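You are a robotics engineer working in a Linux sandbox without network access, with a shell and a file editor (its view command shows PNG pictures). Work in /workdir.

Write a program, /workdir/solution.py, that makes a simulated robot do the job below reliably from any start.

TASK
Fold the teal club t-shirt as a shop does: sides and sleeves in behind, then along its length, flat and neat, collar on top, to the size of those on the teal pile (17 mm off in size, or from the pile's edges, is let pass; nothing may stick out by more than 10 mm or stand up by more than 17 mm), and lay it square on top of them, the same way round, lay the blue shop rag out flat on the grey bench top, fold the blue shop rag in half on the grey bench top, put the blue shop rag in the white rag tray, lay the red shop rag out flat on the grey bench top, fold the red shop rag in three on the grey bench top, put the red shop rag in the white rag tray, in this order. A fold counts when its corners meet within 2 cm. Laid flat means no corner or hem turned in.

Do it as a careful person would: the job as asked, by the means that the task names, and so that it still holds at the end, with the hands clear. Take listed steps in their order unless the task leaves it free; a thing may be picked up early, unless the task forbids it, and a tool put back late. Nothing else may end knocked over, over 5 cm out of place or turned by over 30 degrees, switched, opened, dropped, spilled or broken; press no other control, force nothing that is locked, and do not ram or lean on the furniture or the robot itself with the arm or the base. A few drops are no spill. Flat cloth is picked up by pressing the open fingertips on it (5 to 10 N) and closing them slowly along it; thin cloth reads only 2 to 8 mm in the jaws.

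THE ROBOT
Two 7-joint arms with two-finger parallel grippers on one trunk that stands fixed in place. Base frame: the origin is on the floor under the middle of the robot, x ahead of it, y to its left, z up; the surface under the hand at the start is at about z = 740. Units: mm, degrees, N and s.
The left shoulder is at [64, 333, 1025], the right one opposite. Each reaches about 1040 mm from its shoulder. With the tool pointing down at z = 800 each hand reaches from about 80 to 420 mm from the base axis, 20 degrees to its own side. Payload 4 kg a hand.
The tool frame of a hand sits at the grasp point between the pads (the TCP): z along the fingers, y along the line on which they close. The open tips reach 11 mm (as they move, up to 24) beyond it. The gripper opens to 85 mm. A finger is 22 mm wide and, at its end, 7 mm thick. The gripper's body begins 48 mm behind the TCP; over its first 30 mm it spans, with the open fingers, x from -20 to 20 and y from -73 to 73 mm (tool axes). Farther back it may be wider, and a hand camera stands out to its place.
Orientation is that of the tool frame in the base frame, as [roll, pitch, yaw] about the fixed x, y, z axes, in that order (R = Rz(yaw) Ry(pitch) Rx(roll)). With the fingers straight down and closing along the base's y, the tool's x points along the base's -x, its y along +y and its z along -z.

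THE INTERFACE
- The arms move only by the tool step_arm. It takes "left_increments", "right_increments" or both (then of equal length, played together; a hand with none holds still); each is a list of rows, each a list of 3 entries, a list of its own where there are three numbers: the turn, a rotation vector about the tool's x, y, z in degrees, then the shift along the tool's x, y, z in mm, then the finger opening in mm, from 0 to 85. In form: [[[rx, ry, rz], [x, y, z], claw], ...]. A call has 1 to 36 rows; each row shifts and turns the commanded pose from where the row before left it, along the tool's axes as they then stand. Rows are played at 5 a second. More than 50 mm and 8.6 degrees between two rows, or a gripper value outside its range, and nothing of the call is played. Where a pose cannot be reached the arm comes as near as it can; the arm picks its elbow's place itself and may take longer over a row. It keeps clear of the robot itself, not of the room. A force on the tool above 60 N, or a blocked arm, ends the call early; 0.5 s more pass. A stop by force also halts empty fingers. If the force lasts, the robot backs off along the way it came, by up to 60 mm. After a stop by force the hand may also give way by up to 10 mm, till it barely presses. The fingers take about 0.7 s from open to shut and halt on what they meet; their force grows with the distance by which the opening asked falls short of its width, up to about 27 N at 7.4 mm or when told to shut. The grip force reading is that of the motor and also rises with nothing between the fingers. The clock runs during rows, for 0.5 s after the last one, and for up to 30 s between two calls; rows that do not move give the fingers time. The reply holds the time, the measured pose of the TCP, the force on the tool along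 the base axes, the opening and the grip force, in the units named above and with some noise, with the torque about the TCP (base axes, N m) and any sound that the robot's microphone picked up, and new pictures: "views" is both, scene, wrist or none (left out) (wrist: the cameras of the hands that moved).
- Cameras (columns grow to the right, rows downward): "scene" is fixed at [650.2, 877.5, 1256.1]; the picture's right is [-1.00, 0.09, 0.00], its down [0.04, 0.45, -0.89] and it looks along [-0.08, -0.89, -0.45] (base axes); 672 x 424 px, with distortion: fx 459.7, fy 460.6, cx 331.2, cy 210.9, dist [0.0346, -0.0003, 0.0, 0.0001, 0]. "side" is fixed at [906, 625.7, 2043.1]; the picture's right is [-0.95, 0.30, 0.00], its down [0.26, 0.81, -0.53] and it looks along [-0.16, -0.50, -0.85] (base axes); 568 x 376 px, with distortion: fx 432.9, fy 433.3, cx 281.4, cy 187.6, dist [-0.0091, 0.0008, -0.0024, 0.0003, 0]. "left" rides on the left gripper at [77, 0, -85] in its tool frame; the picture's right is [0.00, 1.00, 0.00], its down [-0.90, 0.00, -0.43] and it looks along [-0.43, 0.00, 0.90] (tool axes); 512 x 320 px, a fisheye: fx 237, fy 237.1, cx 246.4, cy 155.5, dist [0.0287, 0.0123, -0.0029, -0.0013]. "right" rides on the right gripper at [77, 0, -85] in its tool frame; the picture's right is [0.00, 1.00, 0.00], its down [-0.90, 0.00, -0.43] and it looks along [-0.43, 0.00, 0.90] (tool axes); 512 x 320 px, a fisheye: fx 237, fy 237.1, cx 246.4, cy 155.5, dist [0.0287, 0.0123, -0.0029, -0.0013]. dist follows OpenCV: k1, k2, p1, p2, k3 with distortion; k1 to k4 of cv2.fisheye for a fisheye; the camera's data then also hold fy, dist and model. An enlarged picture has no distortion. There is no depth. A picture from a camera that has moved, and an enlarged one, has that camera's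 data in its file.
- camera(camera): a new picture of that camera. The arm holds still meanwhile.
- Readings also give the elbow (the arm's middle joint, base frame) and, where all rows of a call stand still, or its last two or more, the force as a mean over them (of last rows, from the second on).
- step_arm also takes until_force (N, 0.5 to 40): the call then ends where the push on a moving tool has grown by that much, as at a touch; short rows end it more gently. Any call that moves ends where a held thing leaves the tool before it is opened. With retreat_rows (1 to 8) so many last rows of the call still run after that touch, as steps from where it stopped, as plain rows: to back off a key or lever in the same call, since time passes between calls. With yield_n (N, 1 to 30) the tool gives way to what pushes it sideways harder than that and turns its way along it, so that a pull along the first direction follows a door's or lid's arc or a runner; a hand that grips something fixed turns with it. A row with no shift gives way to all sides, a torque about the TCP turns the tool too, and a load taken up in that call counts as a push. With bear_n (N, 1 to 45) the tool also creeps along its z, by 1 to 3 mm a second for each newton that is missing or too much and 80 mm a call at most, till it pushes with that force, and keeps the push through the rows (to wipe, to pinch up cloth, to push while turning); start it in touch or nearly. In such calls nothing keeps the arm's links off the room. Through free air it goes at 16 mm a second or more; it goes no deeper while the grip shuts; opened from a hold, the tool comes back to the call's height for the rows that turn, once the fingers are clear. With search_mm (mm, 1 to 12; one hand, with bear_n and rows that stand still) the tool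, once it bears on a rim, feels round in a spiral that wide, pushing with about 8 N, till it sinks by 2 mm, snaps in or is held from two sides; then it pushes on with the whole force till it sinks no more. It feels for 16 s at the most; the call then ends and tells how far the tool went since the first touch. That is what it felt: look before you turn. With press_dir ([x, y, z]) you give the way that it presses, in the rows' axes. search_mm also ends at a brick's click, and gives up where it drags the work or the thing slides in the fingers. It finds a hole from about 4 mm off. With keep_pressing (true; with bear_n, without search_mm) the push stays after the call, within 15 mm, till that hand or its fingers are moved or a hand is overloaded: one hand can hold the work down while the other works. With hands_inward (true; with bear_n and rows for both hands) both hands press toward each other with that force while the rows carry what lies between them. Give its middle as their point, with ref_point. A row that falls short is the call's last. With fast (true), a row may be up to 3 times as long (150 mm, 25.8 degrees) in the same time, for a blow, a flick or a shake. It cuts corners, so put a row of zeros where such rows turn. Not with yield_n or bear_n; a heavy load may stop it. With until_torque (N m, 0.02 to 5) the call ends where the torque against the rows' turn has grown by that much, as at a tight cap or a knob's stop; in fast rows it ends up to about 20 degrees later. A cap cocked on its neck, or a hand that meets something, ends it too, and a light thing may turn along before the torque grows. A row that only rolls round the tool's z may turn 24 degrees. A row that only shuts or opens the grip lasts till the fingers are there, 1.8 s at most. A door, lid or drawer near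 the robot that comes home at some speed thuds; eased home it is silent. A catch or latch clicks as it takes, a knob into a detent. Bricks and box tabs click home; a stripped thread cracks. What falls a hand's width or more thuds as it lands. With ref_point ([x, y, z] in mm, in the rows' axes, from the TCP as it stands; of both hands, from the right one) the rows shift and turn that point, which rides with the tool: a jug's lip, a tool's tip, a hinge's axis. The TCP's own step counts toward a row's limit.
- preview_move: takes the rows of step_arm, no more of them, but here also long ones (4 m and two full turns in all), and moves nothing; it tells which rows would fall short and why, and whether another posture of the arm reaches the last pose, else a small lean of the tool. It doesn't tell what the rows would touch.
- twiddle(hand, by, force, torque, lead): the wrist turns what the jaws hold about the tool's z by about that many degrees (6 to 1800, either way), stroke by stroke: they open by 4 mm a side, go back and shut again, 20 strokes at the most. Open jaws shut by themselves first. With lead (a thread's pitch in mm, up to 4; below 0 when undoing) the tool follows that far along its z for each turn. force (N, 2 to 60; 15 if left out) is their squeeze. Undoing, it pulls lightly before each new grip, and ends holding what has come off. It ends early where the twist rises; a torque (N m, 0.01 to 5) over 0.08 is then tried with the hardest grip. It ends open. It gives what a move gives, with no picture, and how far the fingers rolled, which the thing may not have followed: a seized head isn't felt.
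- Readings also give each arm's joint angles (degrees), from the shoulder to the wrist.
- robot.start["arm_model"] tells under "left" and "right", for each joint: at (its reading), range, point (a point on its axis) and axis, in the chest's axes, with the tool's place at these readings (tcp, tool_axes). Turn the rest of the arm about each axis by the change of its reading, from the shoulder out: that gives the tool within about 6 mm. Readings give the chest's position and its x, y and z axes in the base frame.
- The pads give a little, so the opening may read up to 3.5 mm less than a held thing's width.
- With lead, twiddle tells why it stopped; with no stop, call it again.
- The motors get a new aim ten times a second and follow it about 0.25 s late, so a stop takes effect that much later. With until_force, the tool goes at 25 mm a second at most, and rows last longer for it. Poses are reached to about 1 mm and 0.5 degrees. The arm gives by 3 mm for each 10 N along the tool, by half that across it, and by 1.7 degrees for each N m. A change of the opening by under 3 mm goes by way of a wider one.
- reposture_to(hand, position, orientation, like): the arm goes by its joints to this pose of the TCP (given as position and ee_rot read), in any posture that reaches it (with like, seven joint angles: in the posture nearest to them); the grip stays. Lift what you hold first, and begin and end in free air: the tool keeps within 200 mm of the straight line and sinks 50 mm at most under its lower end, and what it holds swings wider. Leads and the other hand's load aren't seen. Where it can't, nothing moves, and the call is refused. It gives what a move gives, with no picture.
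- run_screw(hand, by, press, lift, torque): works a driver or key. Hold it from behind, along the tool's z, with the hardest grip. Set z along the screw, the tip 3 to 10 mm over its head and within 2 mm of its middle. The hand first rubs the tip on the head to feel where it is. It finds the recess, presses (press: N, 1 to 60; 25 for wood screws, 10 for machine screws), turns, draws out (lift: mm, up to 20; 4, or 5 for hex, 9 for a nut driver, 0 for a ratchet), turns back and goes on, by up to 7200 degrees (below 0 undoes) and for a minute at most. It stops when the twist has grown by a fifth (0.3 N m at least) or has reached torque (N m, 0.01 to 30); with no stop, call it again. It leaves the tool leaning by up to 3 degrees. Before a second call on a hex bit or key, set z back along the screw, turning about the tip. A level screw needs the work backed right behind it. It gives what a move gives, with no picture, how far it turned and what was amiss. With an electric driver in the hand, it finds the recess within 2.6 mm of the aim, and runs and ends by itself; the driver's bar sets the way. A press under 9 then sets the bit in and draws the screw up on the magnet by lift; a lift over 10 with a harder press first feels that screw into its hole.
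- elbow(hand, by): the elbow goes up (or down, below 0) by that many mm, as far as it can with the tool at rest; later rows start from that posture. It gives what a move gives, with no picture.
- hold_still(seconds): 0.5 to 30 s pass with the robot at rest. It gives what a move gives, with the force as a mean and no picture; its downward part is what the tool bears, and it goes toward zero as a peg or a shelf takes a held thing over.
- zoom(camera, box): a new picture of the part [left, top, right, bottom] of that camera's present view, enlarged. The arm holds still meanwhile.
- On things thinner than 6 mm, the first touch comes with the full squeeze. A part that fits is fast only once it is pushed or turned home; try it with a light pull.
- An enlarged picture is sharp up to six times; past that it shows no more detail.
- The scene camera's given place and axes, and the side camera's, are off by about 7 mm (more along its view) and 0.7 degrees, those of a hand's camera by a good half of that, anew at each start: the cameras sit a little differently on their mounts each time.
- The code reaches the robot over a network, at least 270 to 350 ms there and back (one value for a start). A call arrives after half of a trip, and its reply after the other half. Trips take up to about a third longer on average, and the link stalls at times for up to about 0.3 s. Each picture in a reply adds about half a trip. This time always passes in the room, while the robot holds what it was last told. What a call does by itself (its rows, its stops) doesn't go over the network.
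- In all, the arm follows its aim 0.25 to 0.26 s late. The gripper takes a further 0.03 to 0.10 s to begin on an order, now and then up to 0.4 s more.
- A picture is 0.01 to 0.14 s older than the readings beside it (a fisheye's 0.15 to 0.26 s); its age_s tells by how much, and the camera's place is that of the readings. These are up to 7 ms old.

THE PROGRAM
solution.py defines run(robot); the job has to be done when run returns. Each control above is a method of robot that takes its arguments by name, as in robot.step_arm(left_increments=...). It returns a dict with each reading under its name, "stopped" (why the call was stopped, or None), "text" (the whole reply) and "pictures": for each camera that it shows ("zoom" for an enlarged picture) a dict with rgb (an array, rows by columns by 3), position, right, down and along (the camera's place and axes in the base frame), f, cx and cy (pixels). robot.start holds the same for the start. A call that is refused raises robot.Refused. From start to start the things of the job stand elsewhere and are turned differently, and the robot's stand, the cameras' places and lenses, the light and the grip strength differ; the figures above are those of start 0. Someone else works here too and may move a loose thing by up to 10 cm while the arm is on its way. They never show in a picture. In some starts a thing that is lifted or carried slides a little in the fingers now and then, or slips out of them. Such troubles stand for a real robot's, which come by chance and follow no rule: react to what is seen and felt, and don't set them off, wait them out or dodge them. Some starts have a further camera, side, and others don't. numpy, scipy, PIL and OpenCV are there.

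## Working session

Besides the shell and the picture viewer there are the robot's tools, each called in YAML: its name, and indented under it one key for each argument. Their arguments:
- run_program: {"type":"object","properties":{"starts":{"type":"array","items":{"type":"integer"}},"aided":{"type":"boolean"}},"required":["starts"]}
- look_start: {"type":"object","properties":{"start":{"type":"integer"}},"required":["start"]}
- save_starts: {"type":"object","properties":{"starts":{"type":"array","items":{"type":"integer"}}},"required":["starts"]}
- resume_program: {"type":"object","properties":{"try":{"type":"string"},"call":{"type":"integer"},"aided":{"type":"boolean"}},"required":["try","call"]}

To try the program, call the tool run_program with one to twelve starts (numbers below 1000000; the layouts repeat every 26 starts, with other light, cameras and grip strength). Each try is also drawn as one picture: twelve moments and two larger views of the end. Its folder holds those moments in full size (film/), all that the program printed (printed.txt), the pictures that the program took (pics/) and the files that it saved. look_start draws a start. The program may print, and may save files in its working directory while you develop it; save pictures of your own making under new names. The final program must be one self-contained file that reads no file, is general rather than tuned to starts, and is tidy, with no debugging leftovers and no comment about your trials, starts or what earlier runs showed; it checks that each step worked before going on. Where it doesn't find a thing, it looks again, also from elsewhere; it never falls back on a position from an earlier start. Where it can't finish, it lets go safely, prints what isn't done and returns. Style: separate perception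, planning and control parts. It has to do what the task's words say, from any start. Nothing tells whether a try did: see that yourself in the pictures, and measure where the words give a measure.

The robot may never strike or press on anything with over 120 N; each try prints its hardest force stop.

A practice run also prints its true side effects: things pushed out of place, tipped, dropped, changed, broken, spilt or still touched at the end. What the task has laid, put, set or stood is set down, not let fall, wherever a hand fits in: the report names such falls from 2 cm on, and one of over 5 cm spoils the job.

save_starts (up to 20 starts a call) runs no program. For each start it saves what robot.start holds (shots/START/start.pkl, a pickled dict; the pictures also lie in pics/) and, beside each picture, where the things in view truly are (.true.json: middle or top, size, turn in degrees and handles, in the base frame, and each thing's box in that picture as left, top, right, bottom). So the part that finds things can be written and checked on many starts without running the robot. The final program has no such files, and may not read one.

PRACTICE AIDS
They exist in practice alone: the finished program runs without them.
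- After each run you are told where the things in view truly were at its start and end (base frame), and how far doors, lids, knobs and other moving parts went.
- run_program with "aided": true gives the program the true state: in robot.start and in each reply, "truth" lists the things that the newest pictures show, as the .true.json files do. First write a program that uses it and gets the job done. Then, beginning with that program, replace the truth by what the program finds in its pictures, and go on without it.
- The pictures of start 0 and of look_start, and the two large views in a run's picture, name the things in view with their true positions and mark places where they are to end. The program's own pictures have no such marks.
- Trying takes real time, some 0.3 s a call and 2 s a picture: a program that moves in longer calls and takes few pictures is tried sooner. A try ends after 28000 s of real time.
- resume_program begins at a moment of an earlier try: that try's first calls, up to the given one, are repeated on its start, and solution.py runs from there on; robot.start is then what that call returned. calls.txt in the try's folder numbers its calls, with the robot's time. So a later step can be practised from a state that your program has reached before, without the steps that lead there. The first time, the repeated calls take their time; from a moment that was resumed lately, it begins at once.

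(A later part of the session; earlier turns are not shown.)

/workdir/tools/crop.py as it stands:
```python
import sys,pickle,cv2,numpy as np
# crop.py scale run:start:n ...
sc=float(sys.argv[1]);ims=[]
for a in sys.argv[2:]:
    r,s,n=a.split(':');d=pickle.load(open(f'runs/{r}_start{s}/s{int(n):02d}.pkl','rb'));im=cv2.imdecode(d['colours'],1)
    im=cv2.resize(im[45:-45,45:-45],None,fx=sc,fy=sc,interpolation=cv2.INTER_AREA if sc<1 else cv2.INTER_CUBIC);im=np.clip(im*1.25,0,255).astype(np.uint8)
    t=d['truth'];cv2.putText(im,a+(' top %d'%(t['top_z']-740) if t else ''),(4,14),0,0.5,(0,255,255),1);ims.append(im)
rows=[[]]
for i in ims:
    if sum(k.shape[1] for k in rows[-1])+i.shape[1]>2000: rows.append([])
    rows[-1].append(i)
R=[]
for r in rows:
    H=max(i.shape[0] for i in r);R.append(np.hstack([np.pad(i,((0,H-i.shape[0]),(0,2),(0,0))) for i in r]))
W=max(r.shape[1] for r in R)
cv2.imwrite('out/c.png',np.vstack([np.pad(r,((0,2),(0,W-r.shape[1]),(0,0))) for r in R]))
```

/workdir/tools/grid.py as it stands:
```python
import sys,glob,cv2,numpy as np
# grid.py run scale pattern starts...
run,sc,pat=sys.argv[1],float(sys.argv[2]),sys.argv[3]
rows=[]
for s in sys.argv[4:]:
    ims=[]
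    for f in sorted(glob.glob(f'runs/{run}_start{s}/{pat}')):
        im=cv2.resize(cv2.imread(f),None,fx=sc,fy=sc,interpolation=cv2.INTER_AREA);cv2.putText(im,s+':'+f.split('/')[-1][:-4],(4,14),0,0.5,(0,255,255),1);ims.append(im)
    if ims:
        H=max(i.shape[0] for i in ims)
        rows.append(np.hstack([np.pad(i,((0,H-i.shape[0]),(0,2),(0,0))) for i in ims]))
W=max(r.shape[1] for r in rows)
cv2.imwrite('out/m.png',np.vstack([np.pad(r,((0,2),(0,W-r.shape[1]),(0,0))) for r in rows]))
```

View /workdir/out/c.png

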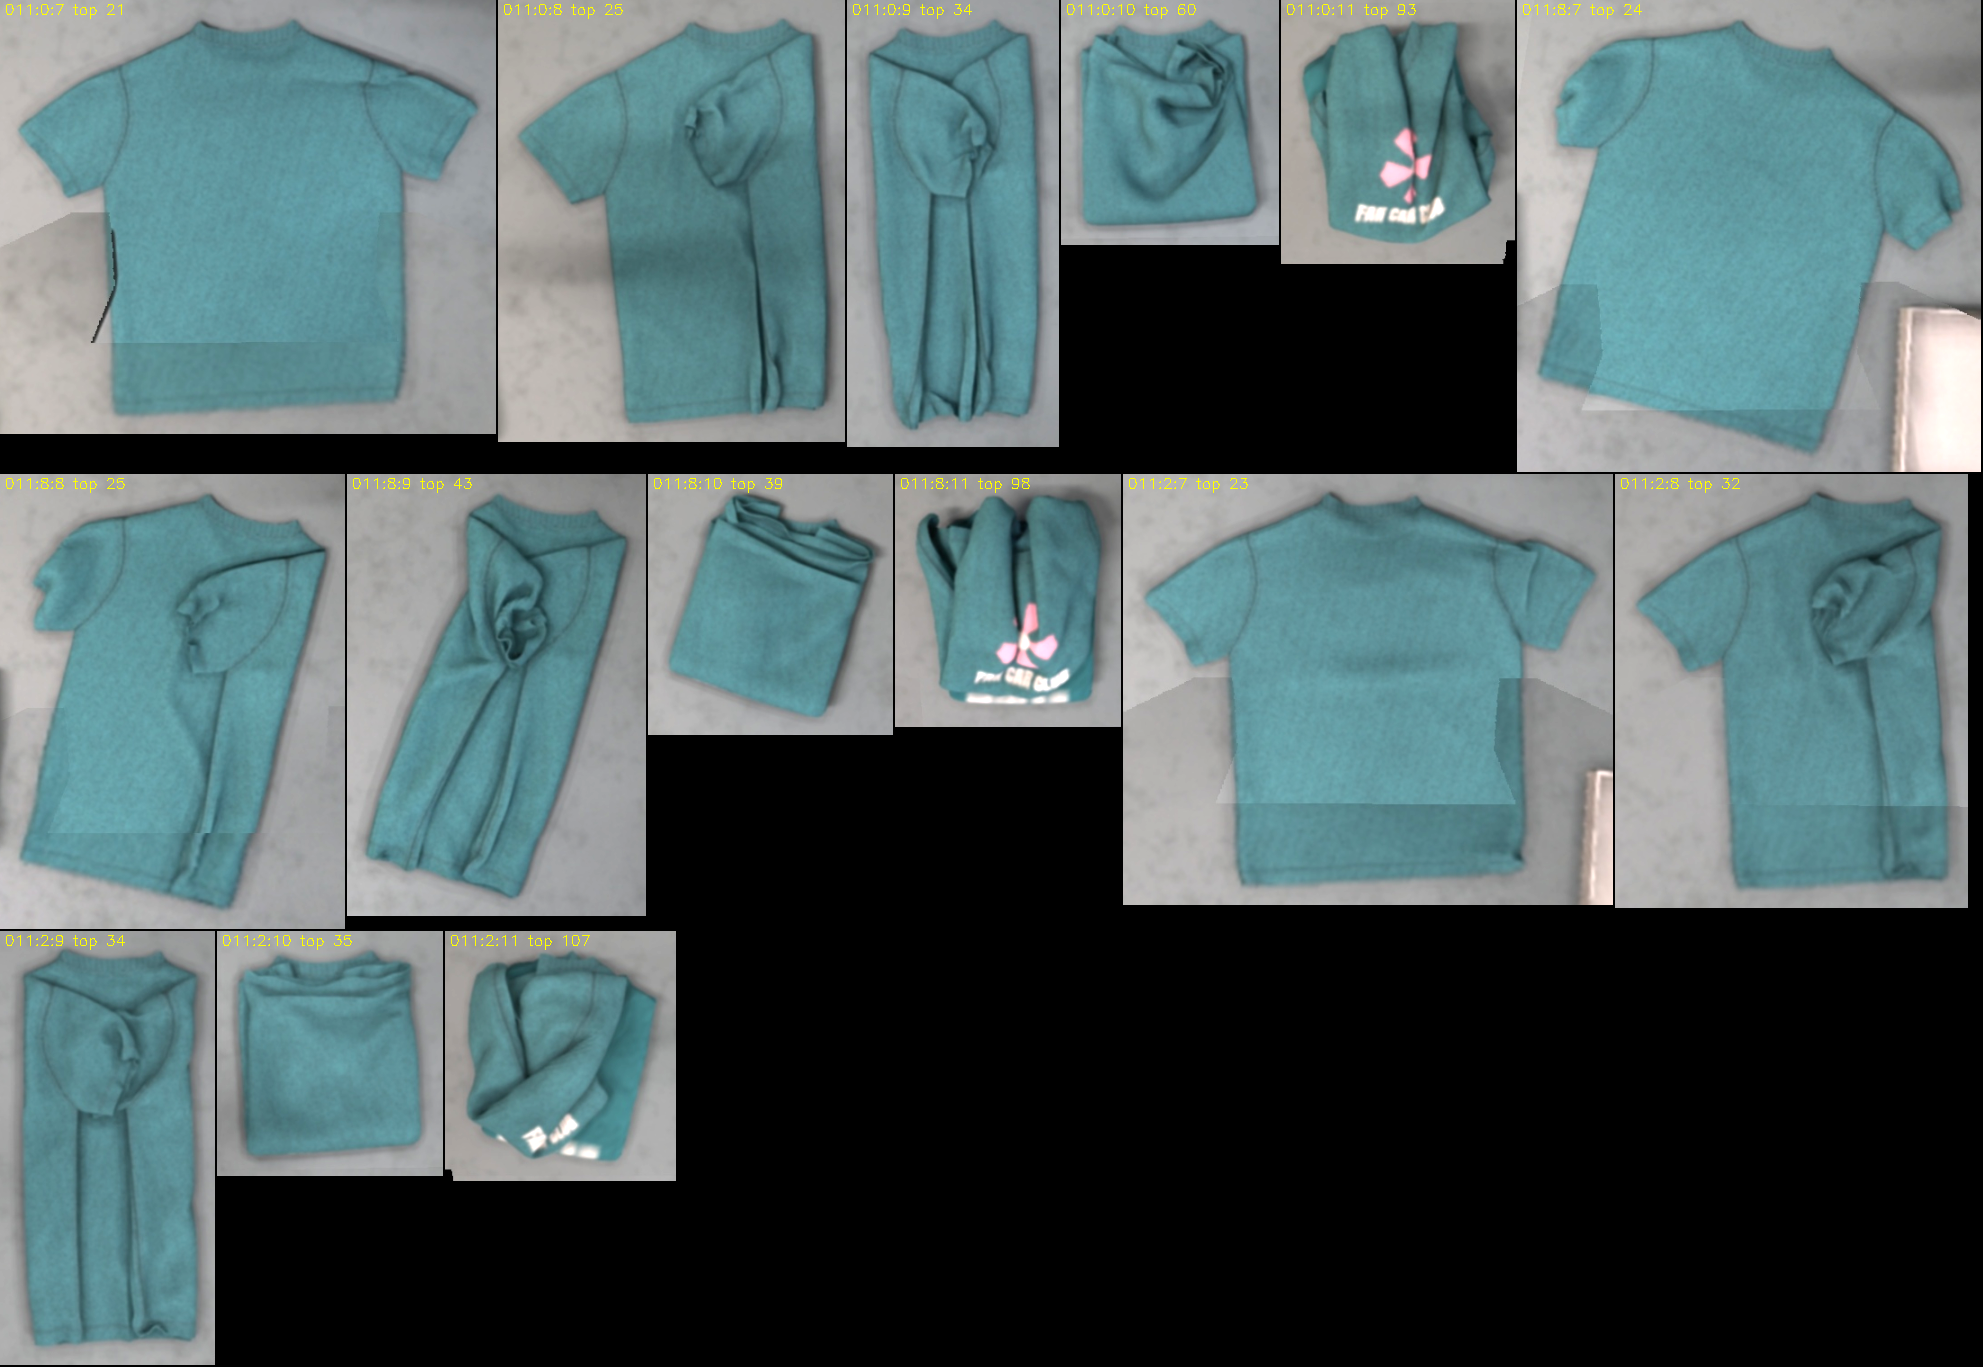

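```bash
cd /workdir; for s in 1 5 16; do echo == $s; grep -v '^  #' runs/011_start$s/log.txt | cut -c1-200 | tail -19; done; ls runs/011_start1/s*.pkl runs/011_start5/s*.pkl runs/011_start16/s*.pkl | tr '\n' ' '
```

```text
== 1
LOOK 5 teal t 129.2 area 116192 views 3 [[413.0, 230.0, 752.0], [390.0, -73.0, 752.0], [715.0, -174.0, 749.0], [715.0, 296.0, 741.0]] [650.0, 62.0, 746.0] open 0.77 top 767.0
FIT flat 0.809 creased 0.967 True
PLAN lay_out #43 l [408. 232.] [225.  -0.  -0.] -> [736.  92.] [200.   3.  -1.] r [379. -76.] [315.   0.  -0.] -> [ 584. -172.] [290.   0.   0.]
SPAN 304.0 294.6054600739355
LOOK 6 teal t 170.6 area 143642 views 4 [[761.0, 85.0, 748.0], [610.0, -196.0, 748.0], [282.0, -95.0, 744.0], [493.0, 272.0, 741.0]] [313.0, 149.0, 742.0] open 0.96 top 765.0
FIT flat 0.962 creased 0.962 False
PLAN fold #56 l [530. 274.] [151.  -0.   0.] -> [424.  84.] [151.   0.   0.] r [749.  93.] [176.  30.  -2.] -> [692.  -7.] [176.   3.   1.]
LOOK 7 teal t 201.1 area 101451 views 3 [[686.0, -21.0, 769.0], [600.0, -208.0, 748.0], [289.0, -100.0, 743.0], [387.0, 94.0, 756.0]] [309.0, 136.0, 742.0] open 0.68 top 772.0
FIT flat 0.962 creased 0.938 False
CREASE [72.  71.  68.  67.  66.  64.  60.4 57.4 55.7 53.8 49.2 41.8]
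PLAN fold #68 l [ 315. -111.] [146.  -0.   0.] -> [432.  62.] [146.   0.   0.] r [ 587. -198.] [146.  -0.   0.] -> [ 614. -158.] [146.   0.   0.]
LOOK 8 teal t 230.8 area 76635 views 2 [[693.0, -18.0, 771.0], [626.0, -158.0, 749.0], [425.0, 87.0, 781.0], [402.0, 112.0, 755.0]] [324.0, 150.0, 742.0] open 0.52 top 781.0
BOX [502.3  31.1] 145.1 [427.8 183.6]
PLAN fold #78 r [ 639. -152.] [235.  -0.  -0.] -> [319.  71.] [235.   0.   0.] l [715. -29.] [265.  -1. -15.] -> [408. 184.] [265.   0. -25.]
LOOK 9 teal t 263.3 area 41212 views 2 [[405.0, 174.0, 750.0], [281.0, 97.0, 757.0], [410.0, 102.0, 776.0], [395.0, 117.0, 753.0]] [318.0, 155.0, 743.0] open 0.29 top 786.0
BOX [407.   92.5] -37.9 [217.1 193.4]
PLAN transfer #91 l [530.  75.] [232.  -0.  -0.] -> [428. 585.] [277.   0.   0.] r [448. -18.] [232.  18.  24.] -> [437. 461.] [277.   4.  33.]
LOOK 10 teal t 304.1 area 45202 views 2 [[542.0, 573.0, 790.0], [551.0, 471.0, 788.0], [509.0, 539.0, 786.0], [534.0, 536.0, 793.0]] [614.0, 529.0, 783.0] open 0.3 top 818.0
BOX [492.1 533.1] 4.3 [237.3 192.7] [504.8 532.5] 7.352379798889161
== 5
LOOK 6 teal t 167.9 area 141352 views 3 [[660.0, 271.0, 742.0], [341.0, 273.0, 748.0], [308.0, -28.0, 742.0], [658.0, -29.0, 741.0]] [502.0, -154.0, 742.0] open 0.93 top 775.0
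FIT flat 0.941 creased 0.953 True
PLAN lay_out #56 r [ 342. -117.] [157.  -0.   0.] -> [ 361. -155.] [259.   0.   0.] l [678. -97.] [26. 14.  7.] -> [279. 155.] [127.   0.   0.]
SPAN 320.0 337.08773993693035
LOOK 7 teal t 204.6 area 146140 views 3 [[612.0, 236.0, 742.0], [698.0, -73.0, 749.0], [405.0, -246.0, 751.0], [276.0, 221.0, 750.0]] [261.0, -37.0, 742.0] open 0.99 top 758.0
FIT flat 0.964 creased 0.964 False
PLAN fold #67 r [328. 218.] [196.  -0.  -0.] -> [396. -15.] [196.   0.   0.] l [600. 232.] [196.  -0.  -0.] -> [633. 120.] [196.   0.   0.]
LOOK 8 teal t 234.9 area 107653 views 2 [[657.0, 83.0, 759.0], [700.0, -86.0, 752.0], [411.0, -257.0, 750.0], [367.0, -23.0, 766.0]] [263.0, -52.0, 742.0] open 0.71 top 772.0
FIT flat 0.964 creased 0.945 False
CREASE [67.  62.7 61.8 61.9 62.7 63.  64.  65.  65.  65.  64.  62.3]
PLAN fold #77 r [ 457. -224.] [196.  -0.  -0.] -> [395. -15.] [196.   0.   0.] l [694. -92.] [196.  14.   4.] -> [666.   3.] [196.   0.   0.]
LOOK 9 teal t 263.6 area 76075 views 2 [[656.0, 96.0, 759.0], [664.0, 33.0, 751.0], [391.0, -21.0, 783.0], [357.0, 8.0, 759.0]] [257.0, -32.0, 742.0] open 0.51 top 789.0
BOX [460.5  22.2] -165.8 [425.9 177.9]
PLAN fold #87 r [686.   5.] [104.  -0.   0.] -> [306. -91.] [104.   0.   0.] l [652. 145.] [284.   0.  -0.] -> [269.  48.] [284.   0.   0.]
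LOOK 10 teal t 295.8 area 37193 views 2 [[245.0, -17.0, 745.0], [264.0, -68.0, 746.0], [356.0, -34.0, 771.0], [342.0, 3.0, 757.0]] [245.0, -36.0, 742.0] open 0.26 top 780.0
BOX [347.   -6.8] 16.1 [209.2 177.1]
PLAN transfer #100 l [447.  22.] [106.  -0.   0.] -> [323. 403.] [85.  0.  0.]
LOOK 11 teal t 337.9 area 41955 views 2 [[479.0, 424.0, 786.0], [479.0, 309.0, 784.0], [537.0, 347.0, 775.0], [415.0, 387.0, 795.0]] [496.0, 383.0, 783.0] open 0.28 top 826.0
BOX [409.5 386. ] -4.6 [231.8 197.3] [411.3 395.6] -4.647964477539063
== 16
FIT flat 0.971 creased 0.955 False
CREASE [72.  69.  69.  67.  68.  67.  67.  66.  64.  61.5 57.4 53.7]
Traceback (most recent call last):
  File "solution.py", line 1756, in run
    try: main(D['J'],D['start'])
         ~~~~^^^^^^^^^^^^^^^^^^^
  File "solution.py", line 1801, in main
    if start in SH: V.update(SH[start]);shirt(J)
                                        ~~~~~^^^
  File "solution.py", line 1773, in shirt
    J.fold_side(shape,lie,-1,E.mean(0)+o2*V['W'],o2)
    ~~~~~~~~~~~^^^^^^^^^^^^^^^^^^^^^^^^^^^^^^^^^^^^^
  File "solution.py", line 1666, in fold_side
    self.fold(grips, goals, BENCH + V['sfloor'])
    ~~~~~~~~~^^^^^^^^^^^^^^^^^^^^^^^^^^^^^^^^^^^
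  File "solution.py", line 1516, in fold
    raise NoWay("the hands cannot make the fold")
<run_path>.NoWay: the hands cannot make the fold

runs/011_start1/s01.pkl runs/011_start1/s02.pkl runs/011_start1/s03.pkl runs/011_start1/s04.pkl runs/011_start1/s05.pkl runs/011_start1/s06.pkl runs/011_start1/s07.pkl runs/011_start1/s08.pkl runs/011_start1/s09.pkl runs/011_start1/s10.pkl runs/011_start16/s01.pkl runs/011_start16/s02.pkl runs/011_start16/s03.pkl runs/011_start16/s04.pkl runs/011_start16/s05.pkl runs/011_start16/s06.pkl runs/011_start16/s07.pkl runs/011_start5/s01.pkl runs/011_start5/s02.pkl runs/011_start5/s03.pkl runs/011_start5/s04.pkl runs/011_start5/s05.pkl runs/011_start5/s06.pkl runs/011_start5/s07.pkl runs/011_start5/s08.pkl runs/011_start5/s09.pkl runs/011_start5/s10.pkl runs/011_start5/s11.pkl 
```

```bash
cd /workdir; python3 tools/crop.py 1.3 011:1:7 011:1:8 011:1:9 011:1:10 011:5:8 011:5:9 011:5:10 011:5:11
```

```text
(no output)
```

View /workdir/out/c.png

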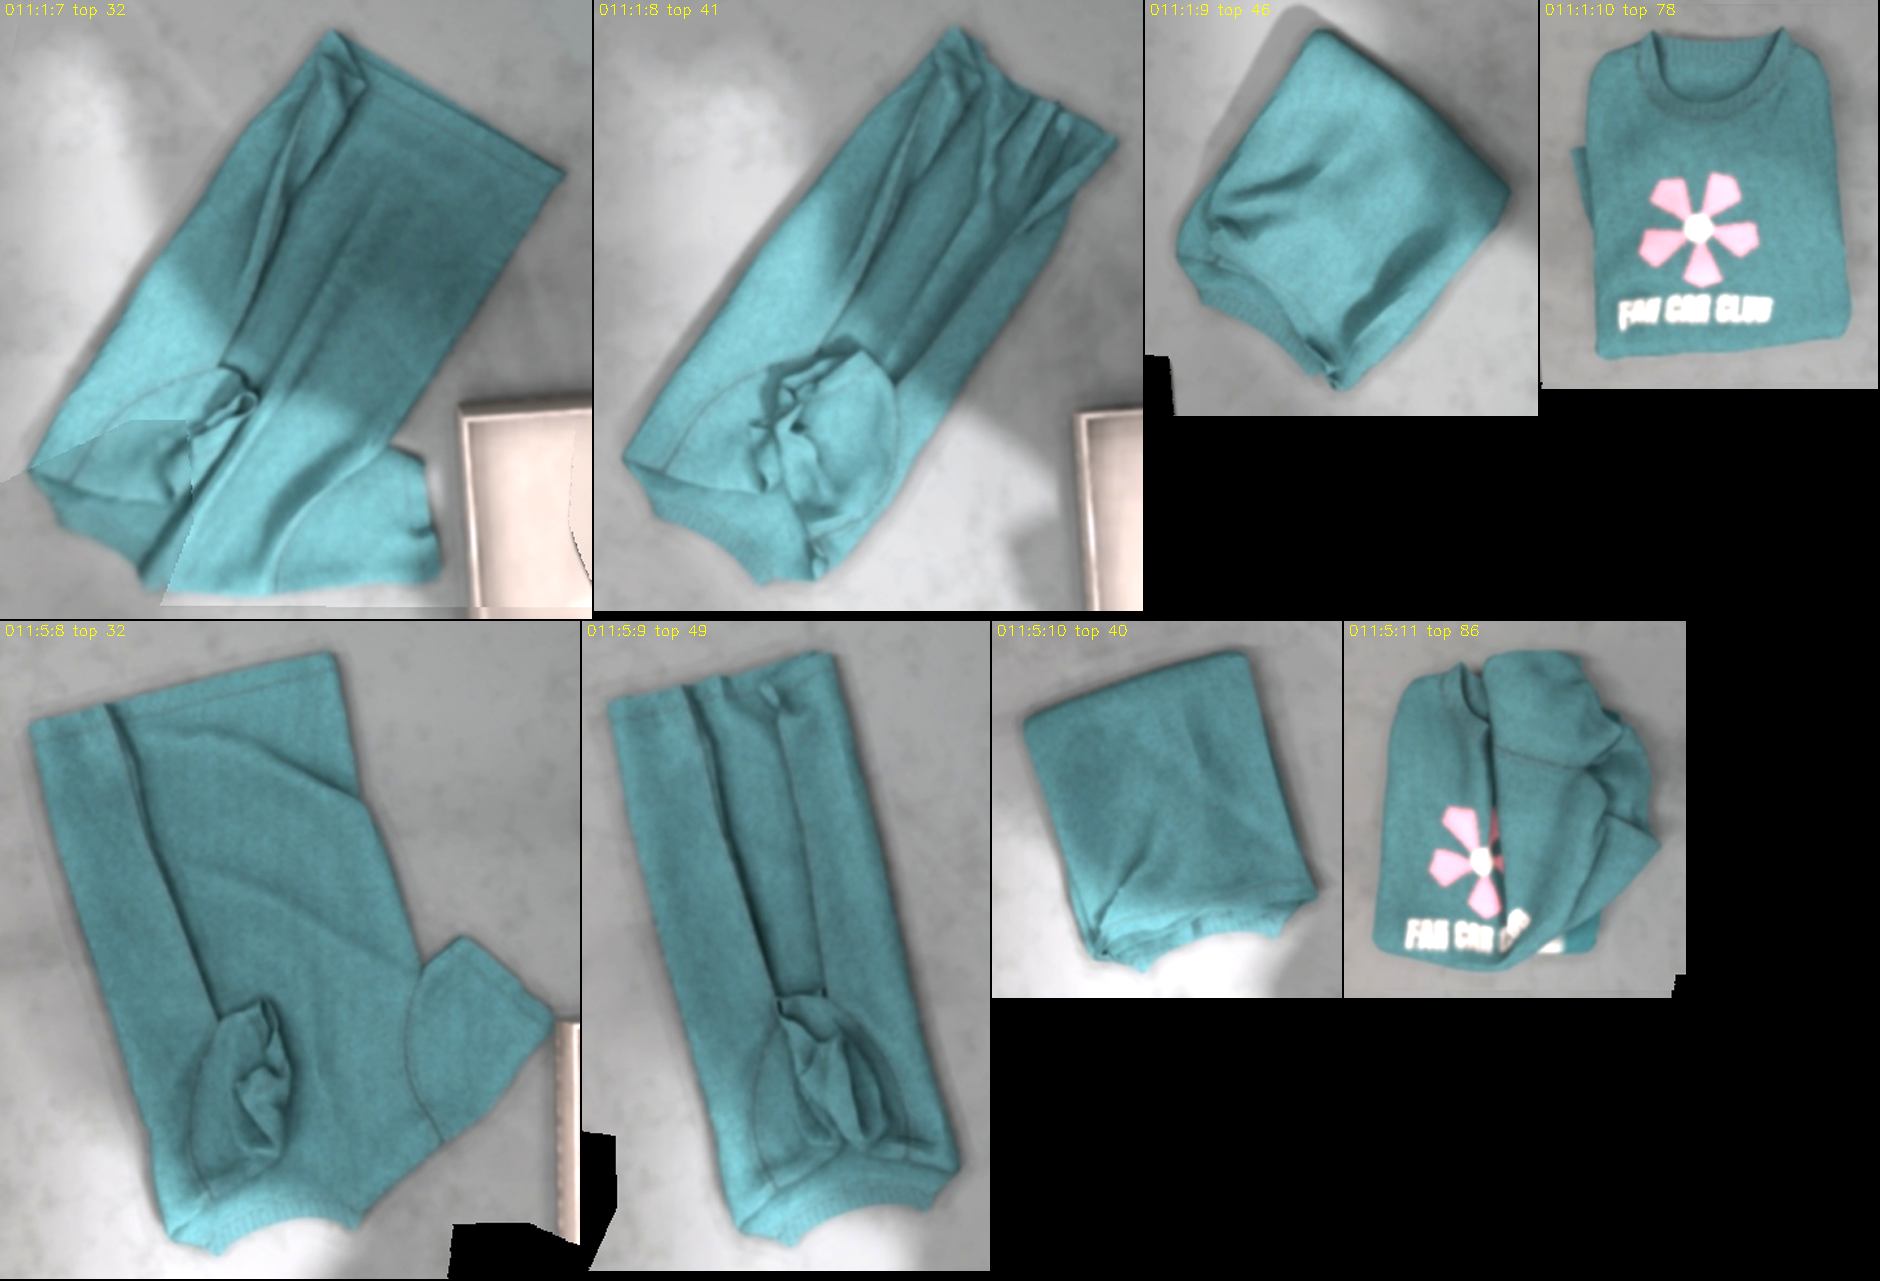

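View /workdir/runs/011_start1/film.png

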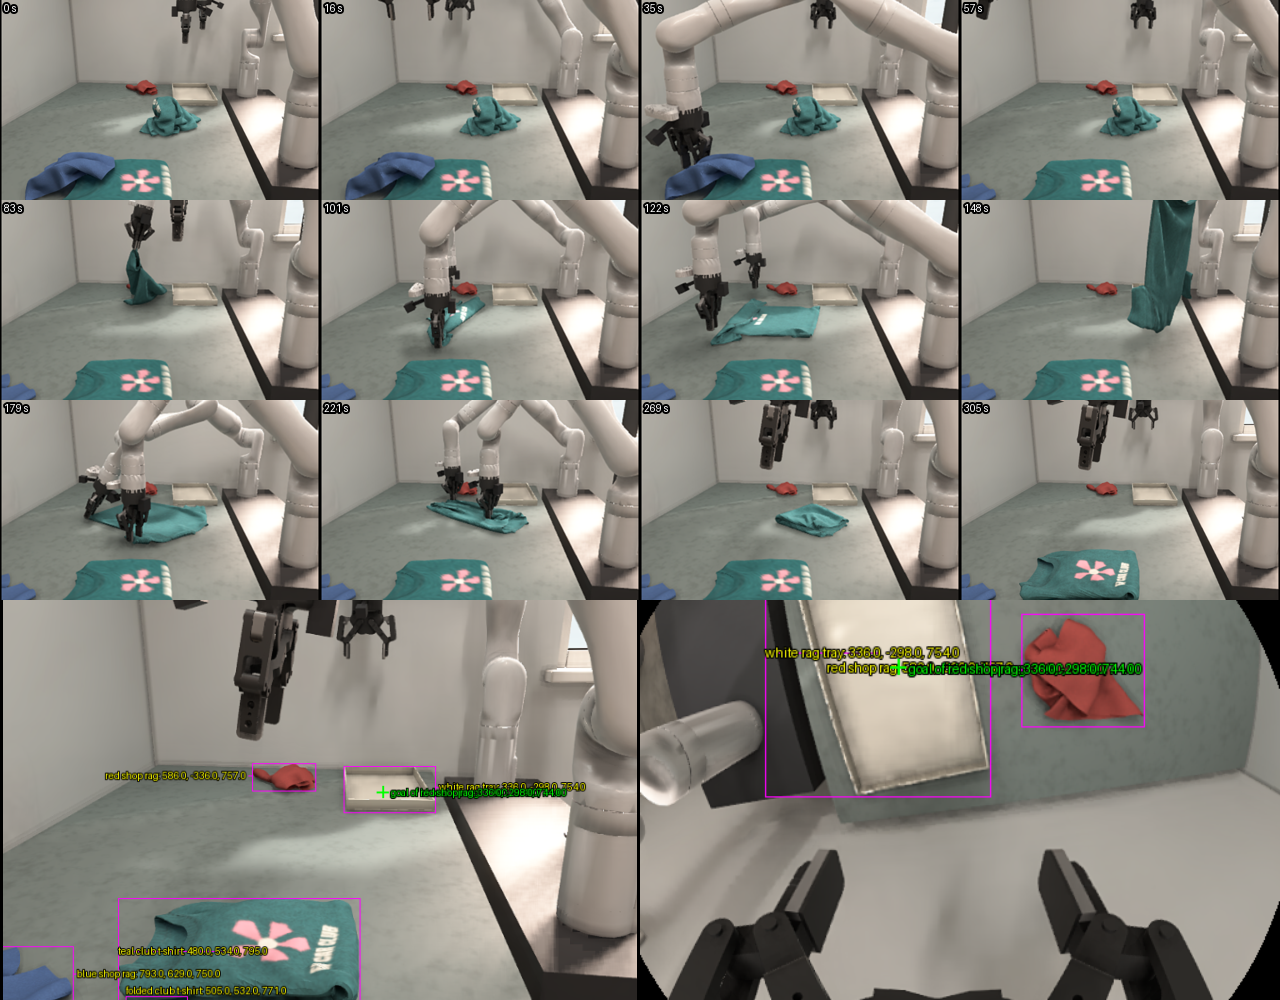

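```bash
cd /workdir; python3 tools/grid.py 011 0.27 'o0[3-9].jpg' 3 19 7 9 11 15; for s in 3 19 7 9 11 15; do echo == $s; grep -E '^(LOOK|GAPS|TROUBLE|SPAN|BOX|PLAN|Trace|<run)' runs/011_start$s/log.txt | tail -n +4 | cut -c1-170 | sed -E 's/\.0//g' | awk '/^LOOK/{printf "\n%s", $0; next}{printf " | %s", substr($0,1,40)}' | cut -c1-330; echo; done
```

```text
== 3

LOOK 3 red t 52.4 area 16961 views 2 [[574, -444, 741], [520, -406, 761], [517, -448, 768], [705, -503, 752]] None open 0.22 top 800 | GAPS [-92.9  -9.2 -83.3 -79. ] | PLAN draw_out #23 r [ 703. -504.] [254. 
LOOK 4 red t 77.8 area 30917 views 2 [[565, 29, 743], [539, -38, 741], [595, 44, 744], [548, 260, 759]] None open 0.42 top 766 | GAPS [-31.3 -71.9 -75.  -81.7] | PLAN draw_out #30 r [536. -37.] [196.  -
LOOK 5 red t 103.6 area 44579 views 2 [[557, 82, 741], [544, 237, 754], [518, 103, 741], [558, -114, 744]] None open 0.6 top 788 | GAPS [-16.9 -75.5  -9.9 -68.3] | PLAN draw_out #37 r [ 558. -114.] [183. 
LOOK 6 red t 130.5 area 42008 views 2 [[554, 36, 754], [530, -86, 741], [570, 27, 760], [541, 247, 758]] None open 0.56 top 773 | GAPS [-13.7 -90.3 -15.7 -90.7] | PLAN draw_out #44 r [543. -98.] [198.  -
LOOK 7 red t 157.2 area 43345 views 2 [[533, 102, 741], [537, 234, 755], [534, 79, 741], [551, -86, 741]] None open 0.58 top 776 | GAPS [-20.4 -78.8 -20.1 -72.9] | PLAN draw_out #51 r [542. -98.] [167.  -
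LOOK 8 red t 185.3 area 58053 views 3 [[557, -1, 743], [559, -98, 741], [353, 60, 741], [537, 239, 754]] None open 0.79 top 766 | GAPS [-11.1 -93.1 -18.4  -0.4] | PLAN lay_out #60 r [ 549. -109.] [183.   | TROUBLE the fingers are empty
LOOK 9 red t 207 area 56925 views 2 [[551, -8, 746], [558, -119, 741], [356, 53, 741], [529, 230, 754]] None open 0.77 top 766 | GAPS [-17.  -97.8 -11.3  -8.8] | PLAN lay_out #67 l [359.  52.] [93. -0.  | SPAN 237.37435241464738 228.947286880857
LOOK 10 red t 244.9 area 65629 views 3 [[410, -145, 743], [590, -100, 743], [627, 164, 763], [388, 112, 741]] None open 0.89 top 764 | GAPS [ -2.9 -39.6 -11.6 -19.6] | PLAN lay_out #81 l [373. 106.] [233.  -0 | SPAN 227.99528001692238 215.730739663903

== 19

LOOK 3 blue t 52.7 area 22303 views 2 [[679, 425, 742], [665, 538, 741], [531, 528, 759], [562, 396, 741]] None open 0.29 top 790 | GAPS [ -69.5  -72.8  -14.9 -131.5] | PLAN draw_out #23 l [701. 568.] [147.  -
LOOK 4 blue t 76.4 area 38648 views 2 [[620, -22, 741], [640, -151, 761], [617, -50, 748], [450, 38, 741]] None open 0.5 top 776 | GAPS [-80.1 -71.6 -10.8 -59.2] | PLAN lay_out #30 l [451.  35.] [215.  -0 | TROUBLE the fingers are empty
LOOK 5 blue t 98.7 area 40652 views 2 [[619, -10, 741], [621, -126, 760], [598, -20, 747], [431, 62, 741]] None open 0.54 top 774 | GAPS [ -36.2  -75.9  -45.  -124.1] | PLAN draw_out #37 l [430.  58.] [221.  -
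LOOK 6 blue t 123.3 area 49653 views 2 [[652, -8, 741], [453, 124, 741], [599, -48, 741], [606, -191, 756]] None open 0.66 top 773 | GAPS [ -12.2  -52.   -14.8 -123.5] | PLAN lay_out #44 l [456. 121.] [212.  -0 | SPAN 114.38156467522523 1040473096204254
LOOK 7 blue t 152 area 67603 views 2 [[300, -34, 741], [329, 208, 751], [517, 278, 741], [569, 15, 741]] None open 0.9 top 765 | GAPS [ -3.6  -8.   -8.3 -45.7] | PLAN lay_out #53 r [566.  13.] [236.  -0 | TROUBLE the fingers are empty
LOOK 8 blue t 178.9 area 67189 views 3 [[326, -34, 741], [383, 199, 743], [573, 246, 741], [596, -10, 741]] None open 0.88 top 761 | GAPS [-40.7 -17.5 -17.6  -3.2] | PLAN lay_out #63 r [595. -11.] [230.  -0 | SPAN 228.58209299265798 2296247701021218
LOOK 9 blue t 211.4 area 73753 views 2 [[578, 48, 741], [531, 294, 741], [280, 289, 746], [319, 40, 750]] None open 0.99 top 752 | GAPS [-21.9  -1.2 -14.1  -5. ] | PLAN lay_out #75 l [280. 286.] [230. -10 | SPAN 240321278278547 2445737814844753
LOOK 10 blue t 239.5 area 75232 views 2 [[571, -14, 744], [570, 243, 741], [320, 280, 748], [312, 25, 753]] None open 1 top 753 | GAPS [  0.3 -17.3   0.3 -10.3] | PLAN lay_out #87 l [320. 277.] [220.  -0 | SPAN 229.45432778293616 221.699758839845

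== 7

LOOK 3 red t 54.2 area 16970 views 2 [[574, -394, 741], [520, -356, 761], [517, -398, 768], [705, -453, 752]] None open 0.22 top 800 | GAPS [-82.3   1.6 -93.9 -67.8] | PLAN draw_out #23 r [ 702. -451.] [254. 
LOOK 4 red t 84 area 29579 views 2 [[559, -8, 741], [419, -43, 759], [544, 42, 741], [548, 234, 767]] None open 0.39 top 777 | GAPS [ -30.1  -66.9  -25.4 -134.5] | PLAN draw_out #30 r [446. -75.] [166.  -
LOOK 5 red t 110.1 area 32855 views 2 [[464, -13, 741], [532, 229, 741], [530, 31, 742], [607, -74, 754]] None open 0.44 top 777 | GAPS [  -7.1 -112.4  -74.4  -12.1] | PLAN lay_out #37 l [519. 232.] [205.  -0 | SPAN 118.93755714054868 117.802882076186
LOOK 6 red t 142.6 area 50166 views 3 [[573, -142, 741], [593, 86, 751], [447, 11, 741], [360, -5, 741]] None open 0.67 top 775 | GAPS [-70.5 -73.6 -28.1 -12.4] | PLAN lay_out #48 r [ 573. -141.] [200.   | TROUBLE the fingers are empty
LOOK 7 red t 159.2 area 50406 views 2 [[571, -144, 741], [589, 83, 752], [445, -1, 741], [357, -16, 741]] None open 0.68 top 774 | GAPS [-71.1 -72.6 -34.8 -14. ] | PLAN lay_out #54 l [341. -12.] [110.  -0 | SPAN 23932911944408 248.92324751551996
LOOK 8 red t 189.3 area 73773 views 3 [[596, -118, 741], [334, -35, 742], [420, 228, 741], [648, 121, 756]] None open 0.99 top 756 | GAPS [ -2.4 -22.2  -2.8  -3. ] | PLAN lay_out #65 l [421. 223.] [206.  -0 | TROUBLE the fingers are empty
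LOOK 9 red t 217.7 area 73909 views 2 [[593, -115, 741], [337, -28, 747], [415, 230, 741], [642, 128, 756]] None open 0.99 top 756 | GAPS [ -1.9 -22.7  -1.3  -6.7] | PLAN lay_out #72 l [416. 226.] [207.  -0 | TROUBLE the fingers are empty
LOOK 10 red t 235.5 area 73542 views 2 [[586, -114, 741], [336, -26, 749], [409, 227, 741], [632, 129, 756]] None open 0.98 top 756 | GAPS [ -5.  -22.9  -0.6 -13.4] | PLAN lay_out #79 l [411. 225.] [207.  -0 | TROUBLE the fingers are empty

== 9

LOOK 3 blue t 60.8 area 22848 views 2 [[677, 425, 741], [665, 538, 741], [523, 516, 741], [551, 403, 741]] None open 0.31 top 791 | GAPS [ -69.7  -72.3   -1.  -131.6] | PLAN draw_out #25 l [704. 569.] [142.  -
LOOK 4 blue t 90.9 area 27512 views 2 [[531, 31, 741], [546, 209, 744], [549, 135, 743], [424, 36, 741]] None open 0.37 top 768 | GAPS [-11.2 -96.9 -75.7 -60.6] | PLAN draw_out #33 r [433.  27.] [178.  -
LOOK 5 blue t 118.6 area 30253 views 2 [[492, 105, 751], [510, -29, 745], [517, 3, 745], [508, 214, 755]] None open 0.4 top 789 | GAPS [  -1.3  -88.8 -119.3  -13.8] | PLAN draw_out #41 r [511. -28.] [162.  -
LOOK 6 blue t 145.6 area 39608 views 2 [[541, 102, 741], [535, 246, 754], [532, 136, 742], [532, -104, 745]] None open 0.53 top 777 | GAPS [-26.2 -79.9  -5.2 -87.6] | PLAN draw_out #48 r [ 533. -102.] [174. 
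LOOK 7 blue t 174.6 area 56796 views 3 [[552, 17, 742], [602, -101, 746], [378, 51, 741], [544, 248, 755]] None open 0.76 top 770 | GAPS [ -10.6 -104.1  -10.4   -3.4] | PLAN lay_out #57 l [381.  53.] [98. -0.  | TROUBLE the fingers are empty
LOOK 8 blue t 192.3 area 55931 views 2 [[551, 10, 742], [599, -100, 749], [375, 45, 741], [536, 241, 755]] None open 0.75 top 769 | GAPS [ -13.2 -106.6  -14.    -5.1] | PLAN lay_out #64 l [378.  47.] [100.  -0 | TROUBLE the fingers are empty
LOOK 9 blue t 211.7 area 55952 views 2 [[550, 6, 742], [598, -99, 749], [373, 40, 741], [533, 236, 755]] None open 0.75 top 770 | GAPS [  -8.9 -103.3  -25.4   -9.6] | PLAN lay_out #71 r [377.  42.] [279.   0 | TROUBLE the fingers are empty
LOOK 10 blue t 229.6 area 56027 views 2 [[545, 13, 742], [592, -95, 750], [369, 40, 741], [537, 236, 752]] None open 0.76 top 771 | GAPS [ -19.7 -104.7  -18.7   -1.7] | PLAN lay_out #78 l [373.  42.] [100.  -0 | TROUBLE the fingers are empty

== 11

LOOK 3 red t 53.7 area 17044 views 2 [[575, -344, 741], [520, -306, 761], [517, -348, 768], [706, -402, 752]] None open 0.22 top 800 | GAPS [-11.2 -81.6 -68.5 -95.8] | PLAN draw_out #23 r [ 703. -400.] [253. 
LOOK 4 red t 82.9 area 31199 views 2 [[567, 13, 742], [528, -51, 741], [616, 42, 741], [559, 262, 768]] None open 0.42 top 768 | GAPS [-25.4 -74.8 -54.6 -79. ] | PLAN lay_out #30 r [612.  42.] [244.  -0 | TROUBLE the fingers are empty
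LOOK 5 red t 105 area 30120 views 2 [[570, 14, 742], [534, -50, 741], [616, 49, 741], [572, 260, 764]] None open 0.41 top 769 | GAPS [-32.2 -68.9 -65.5 -78.8] | PLAN draw_out #36 l [572. 266.] [154.  -
LOOK 6 red t 133.9 area 32143 views 2 [[505, 22, 742], [479, -87, 741], [591, 33, 765], [537, 266, 748]] None open 0.44 top 771 | GAPS [ -15.7  -77.1  -27.9 -109.6] | PLAN lay_out #44 r [478. -86.] [171.  -0 | SPAN 1334650191446663 119.32487608842138
LOOK 7 red t 163.9 area 27183 views 2 [[343, 34, 742], [291, -38, 753], [291, 121, 741], [474, 198, 750]] None open 0.37 top 783 | GAPS [-158.8   16.5  -44.7  -68.5] | PLAN draw_out #53 l [500. 185.] [114.  -
LOOK 8 red t 188.9 area 34814 views 2 [[533, 103, 741], [577, -58, 753], [489, 67, 743], [536, 280, 749]] None open 0.46 top 773 | GAPS [-14. -95. -31. -75.] | PLAN draw_out #61 r [579. -61.] [189.  -
LOOK 9 red t 215.2 area 31889 views 2 [[462, 20, 741], [545, 233, 758], [573, 37, 743], [555, -41, 748]] None open 0.43 top 777 | GAPS [ -24.9  -98.9 -109.2  -21.2] | PLAN lay_out #68 r [463.  19.] [129.  -0 | SPAN 193.7420496641923 184.9724452220309
LOOK 10 red t 244.5 area 73578 views 2 [[316, -71, 741], [350, 181, 742], [601, 183, 746], [587, -91, 747]] None open 0.98 top 757 | GAPS [-24.2  -2.4   0.9  -4.5] | PLAN lay_out #77 r [584. -92.] [221.  -0 | TROUBLE the fingers are empty

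== 15

LOOK 3 blue t 54.9 area 21326 views 2 [[680, 426, 743], [665, 538, 741], [528, 517, 782], [576, 401, 743]] None open 0.26 top 811 | GAPS [ -70.7  -76.    -5.5 -140.4] | PLAN draw_out #23 l [710. 557.] [117.  -
LOOK 4 blue t 84.2 area 29405 views 2 [[487, -83, 741], [573, -180, 754], [520, -34, 744], [599, 34, 741]] None open 0.39 top 781 | GAPS [ -65.3 -120.7  -55.   -23.8] | PLAN lay_out #30 l [596.  31.] [163.  -0 | SPAN 155.35548540233825 141.843626694140
LOOK 5 blue t 132.3 area 56657 views 2 [[583, 161, 753], [587, -6, 743], [332, 45, 743], [328, 150, 741]] None open 0.76 top 762 | GAPS [-34.3 -18.6 -50.9 -41.6] | PLAN lay_out #42 r [585.  27.] [121.  -0 | SPAN 1081294733381573 112.80966471262234
LOOK 6 blue t 166.3 area 57634 views 2 [[295, 137, 741], [395, 21, 741], [616, -62, 743], [551, 195, 745]] None open 0.78 top 762 | GAPS [-18.3  -4.2 -97.1 -14.4] | PLAN lay_out #54 l [549. 193.] [147.  -0 | SPAN 237.30619583072058 2266225454503755
LOOK 7 blue t 221.7 area 73832 views 2 [[335, -69, 741], [581, -70, 741], [589, 202, 742], [319, 188, 743]] None open 1 top 757 | GAPS [  0.6  -8.8 -11.5 -10.2] | BOX [449.  61.] -179.5 [272. 272.] | PLAN fold #71 r [320. -62.] [271.   0.  
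LOOK 8 blue t 255.9 area 35872 views 3 [[612, -65, 759], [604, -66, 741], [606, 208, 741], [606, 184, 751]] None open 0.48 top 760 | BOX [547.2  67.1] -179.3 [128.3 278.5] | PLAN transfer #87 r [484. -39.] [91. -0. | Traceback (most recent call last): | <run_path>.Slip: the fingers are empty
```

View /workdir/out/m.png

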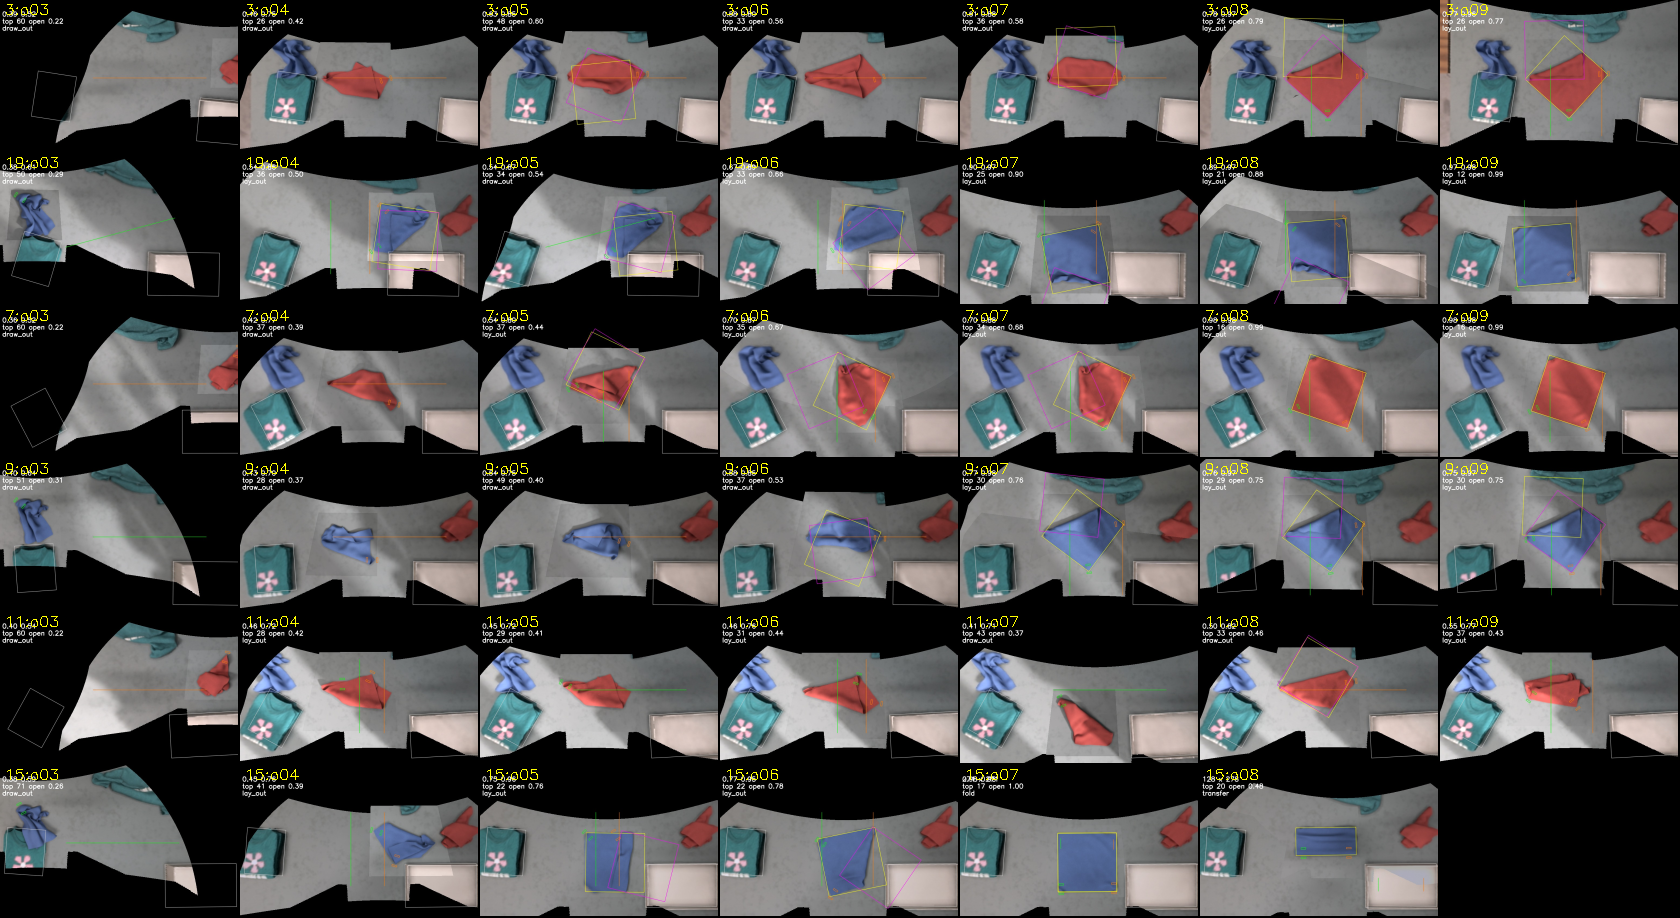

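```bash
cd /workdir; python3 tools/grid.py 011 0.8 'w*.jpg' 3 19 7 9 11 15; grep -A9 'PLAN lay_out #65' runs/011_start7/log.txt | cut -c1-250;  grep -A9 'PLAN lay_out #57' runs/011_start9/log.txt | cut -c1-250; grep -A12 'PLAN transfer' runs/011_start15/log.txt | cut -c1-250
```

```text
PLAN lay_out #65 l [421. 223.] [206.  -0.  -0.] -> [600. 143.] [225.   0.   0.] r [336. -33.] [116.  -0.   0.] -> [ 600. -103.] [135.   0.   0.]
  #66 step_arm 14  t 196.5 l [424 214 772] F[0.2 0.3 0.4] w36.7 g0.0 r [342 -30 772] F[ 1.1  0.3 -0.5] w36.0 g0.0
  #67 step_arm 10 {'bear_n': 7.0} t 209.9 l [425 212 765] F[-0.6 -1.9  8.7] w0.0 g11.5 r [345 -27 766] F[1.2 2.5 7.4] w1.4 g29.4
  #68 camera left  t 
TROUBLE the fingers are empty
  #69 step_arm 4  t 214.1 l [424 213 807] F[-0.4 -0.1 -0.1] w33.9 g0.1 r [343 -30 807] F[ 0.2  0.1 -0.4] w33.3 g0.2
  #70 step_arm 13  t 217.7 l [ 474   52 1130] F[-1.1  1.1 -0.4] w85.2 g0.0 r [ 393 -400 1083] F[0.2 0.2 0.4] w85.2 g0.1
  #71 camera left  t 
  #72 zoom left  t 
LOOK 9 red t 217.7 area 73909 views 2 [[593.0, -115.0, 741.0], [337.0, -28.0, 747.0], [415.0, 230.0, 741.0], [642.0, 128.0, 756.0]] None open 0.99 top 756.0
PLAN lay_out #57 l [381.  53.] [98. -0.  0.] -> [600. 142.] [43.  0.  0.] r [ 603. -100.] [188.  -0.  -0.] -> [ 600. -102.] [133.   0.   0.]
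  #58 step_arm 15  t 181.2 l [394  52 774] F[0.5 0.5 0. ] w29.9 g0.2 r [602 -90 771] F[ 0.7  0.  -0.3] w30.8 g0.0
  #59 step_arm 10 {'bear_n': 7.0} t 184.7 l [395  50 765] F[ 2.  -0.6  6.4] w0.0 g27.4 r [602 -87 766] F[-1.9  2.4  6.1] w1.5 g34.2
  #60 camera left  t 
TROUBLE the fingers are empty
  #61 step_arm 4  t 188.4 l [393  51 807] F[-0.3 -0.5 -0.6] w33.9 g0.2 r [603 -90 804] F[ 0.1  0.6 -0.1] w33.9 g0.0
  #62 step_arm 14  t 192.3 l [ 588   81 1132] F[ 0.5  0.4 -0.1] w85.2 g0.1 r [ 388 -379 1079] F[-0.1  0.3  0.2] w85.2 g0.2
  #63 camera left  t 
  #64 zoom left  t 
LOOK 8 blue t 192.3 area 55931 views 2 [[551.0, 10.0, 742.0], [599.0, -100.0, 749.0], [375.0, 45.0, 741.0], [536.0, 241.0, 755.0]] None open 0.75 top 769.0
PLAN transfer #87 r [484. -39.] [91. -0.  0.] -> [ 377. -385.] [ 90. -30.  -0.] l [483. 171.] [91. -0.  0.] -> [ 378. -175.] [ 90. -30.  -0.]
  #88 step_arm 16  t 269.4 l [495 171 772] F[-0.2  0.   0.7] w36.6 g0.0 r [493 -43 772] F[-0.7  0.5 -0.4] w36.5 g0.0
  #89 step_arm 10 {'bear_n': 7.0} t 272.2 l [497 170 766] F[-0.7 -0.5  2.6] w14.4 g0.7 r [496 -43 767] F[-0.1 -1.1  1.5] w10.2 g0.2 stopped in row 7 (left hand): the held thing left the tool; the commanded pose is now the measured one
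  #90 step_arm 6 {'bear_n': 7.0} t 274.7 l [498 169 766] F[-0.3  0.   0.3] w6.0 g0.1 r [497 -42 767] F[-0.4 -0.2  2. ] w3.5 g0.0 stopped in row 3 (left hand): the held thing left the tool; the commanded pose is now the measured one
  #91 step_arm 6 {'bear_n': 7.0} t 296.3 l [499 169 766] F[-0.4  0.   5.8] w1.9 g35.5 r [499 -41 766] F[-0.5  0.3  6.7] w1.4 g0.0
  #92 camera right  t 
  #93 step_arm 36  t 304.9 l [ 266 -175  906] F[-0.9  0.2 -0.9] w1.9 g35.5 r [ 266 -387  908] F[ 0.1 -0.2 -0.3] w0.1 g31.8
  #94 step_arm 16  t 309.0 l [ 390 -174  770] F[-0.7 -0.4  0.4] w1.9 g35.4 r [ 389 -386  769] F[ 0.5 -0.3  1. ] w0.1 g31.8
Traceback (most recent call last):
  File "solution.py", line 1756, in run
    try: main(D['J'],D['start'])
         ~~~~^^^^^^^^^^^^^^^^^^^
  File "solution.py", line 1806, in main
```

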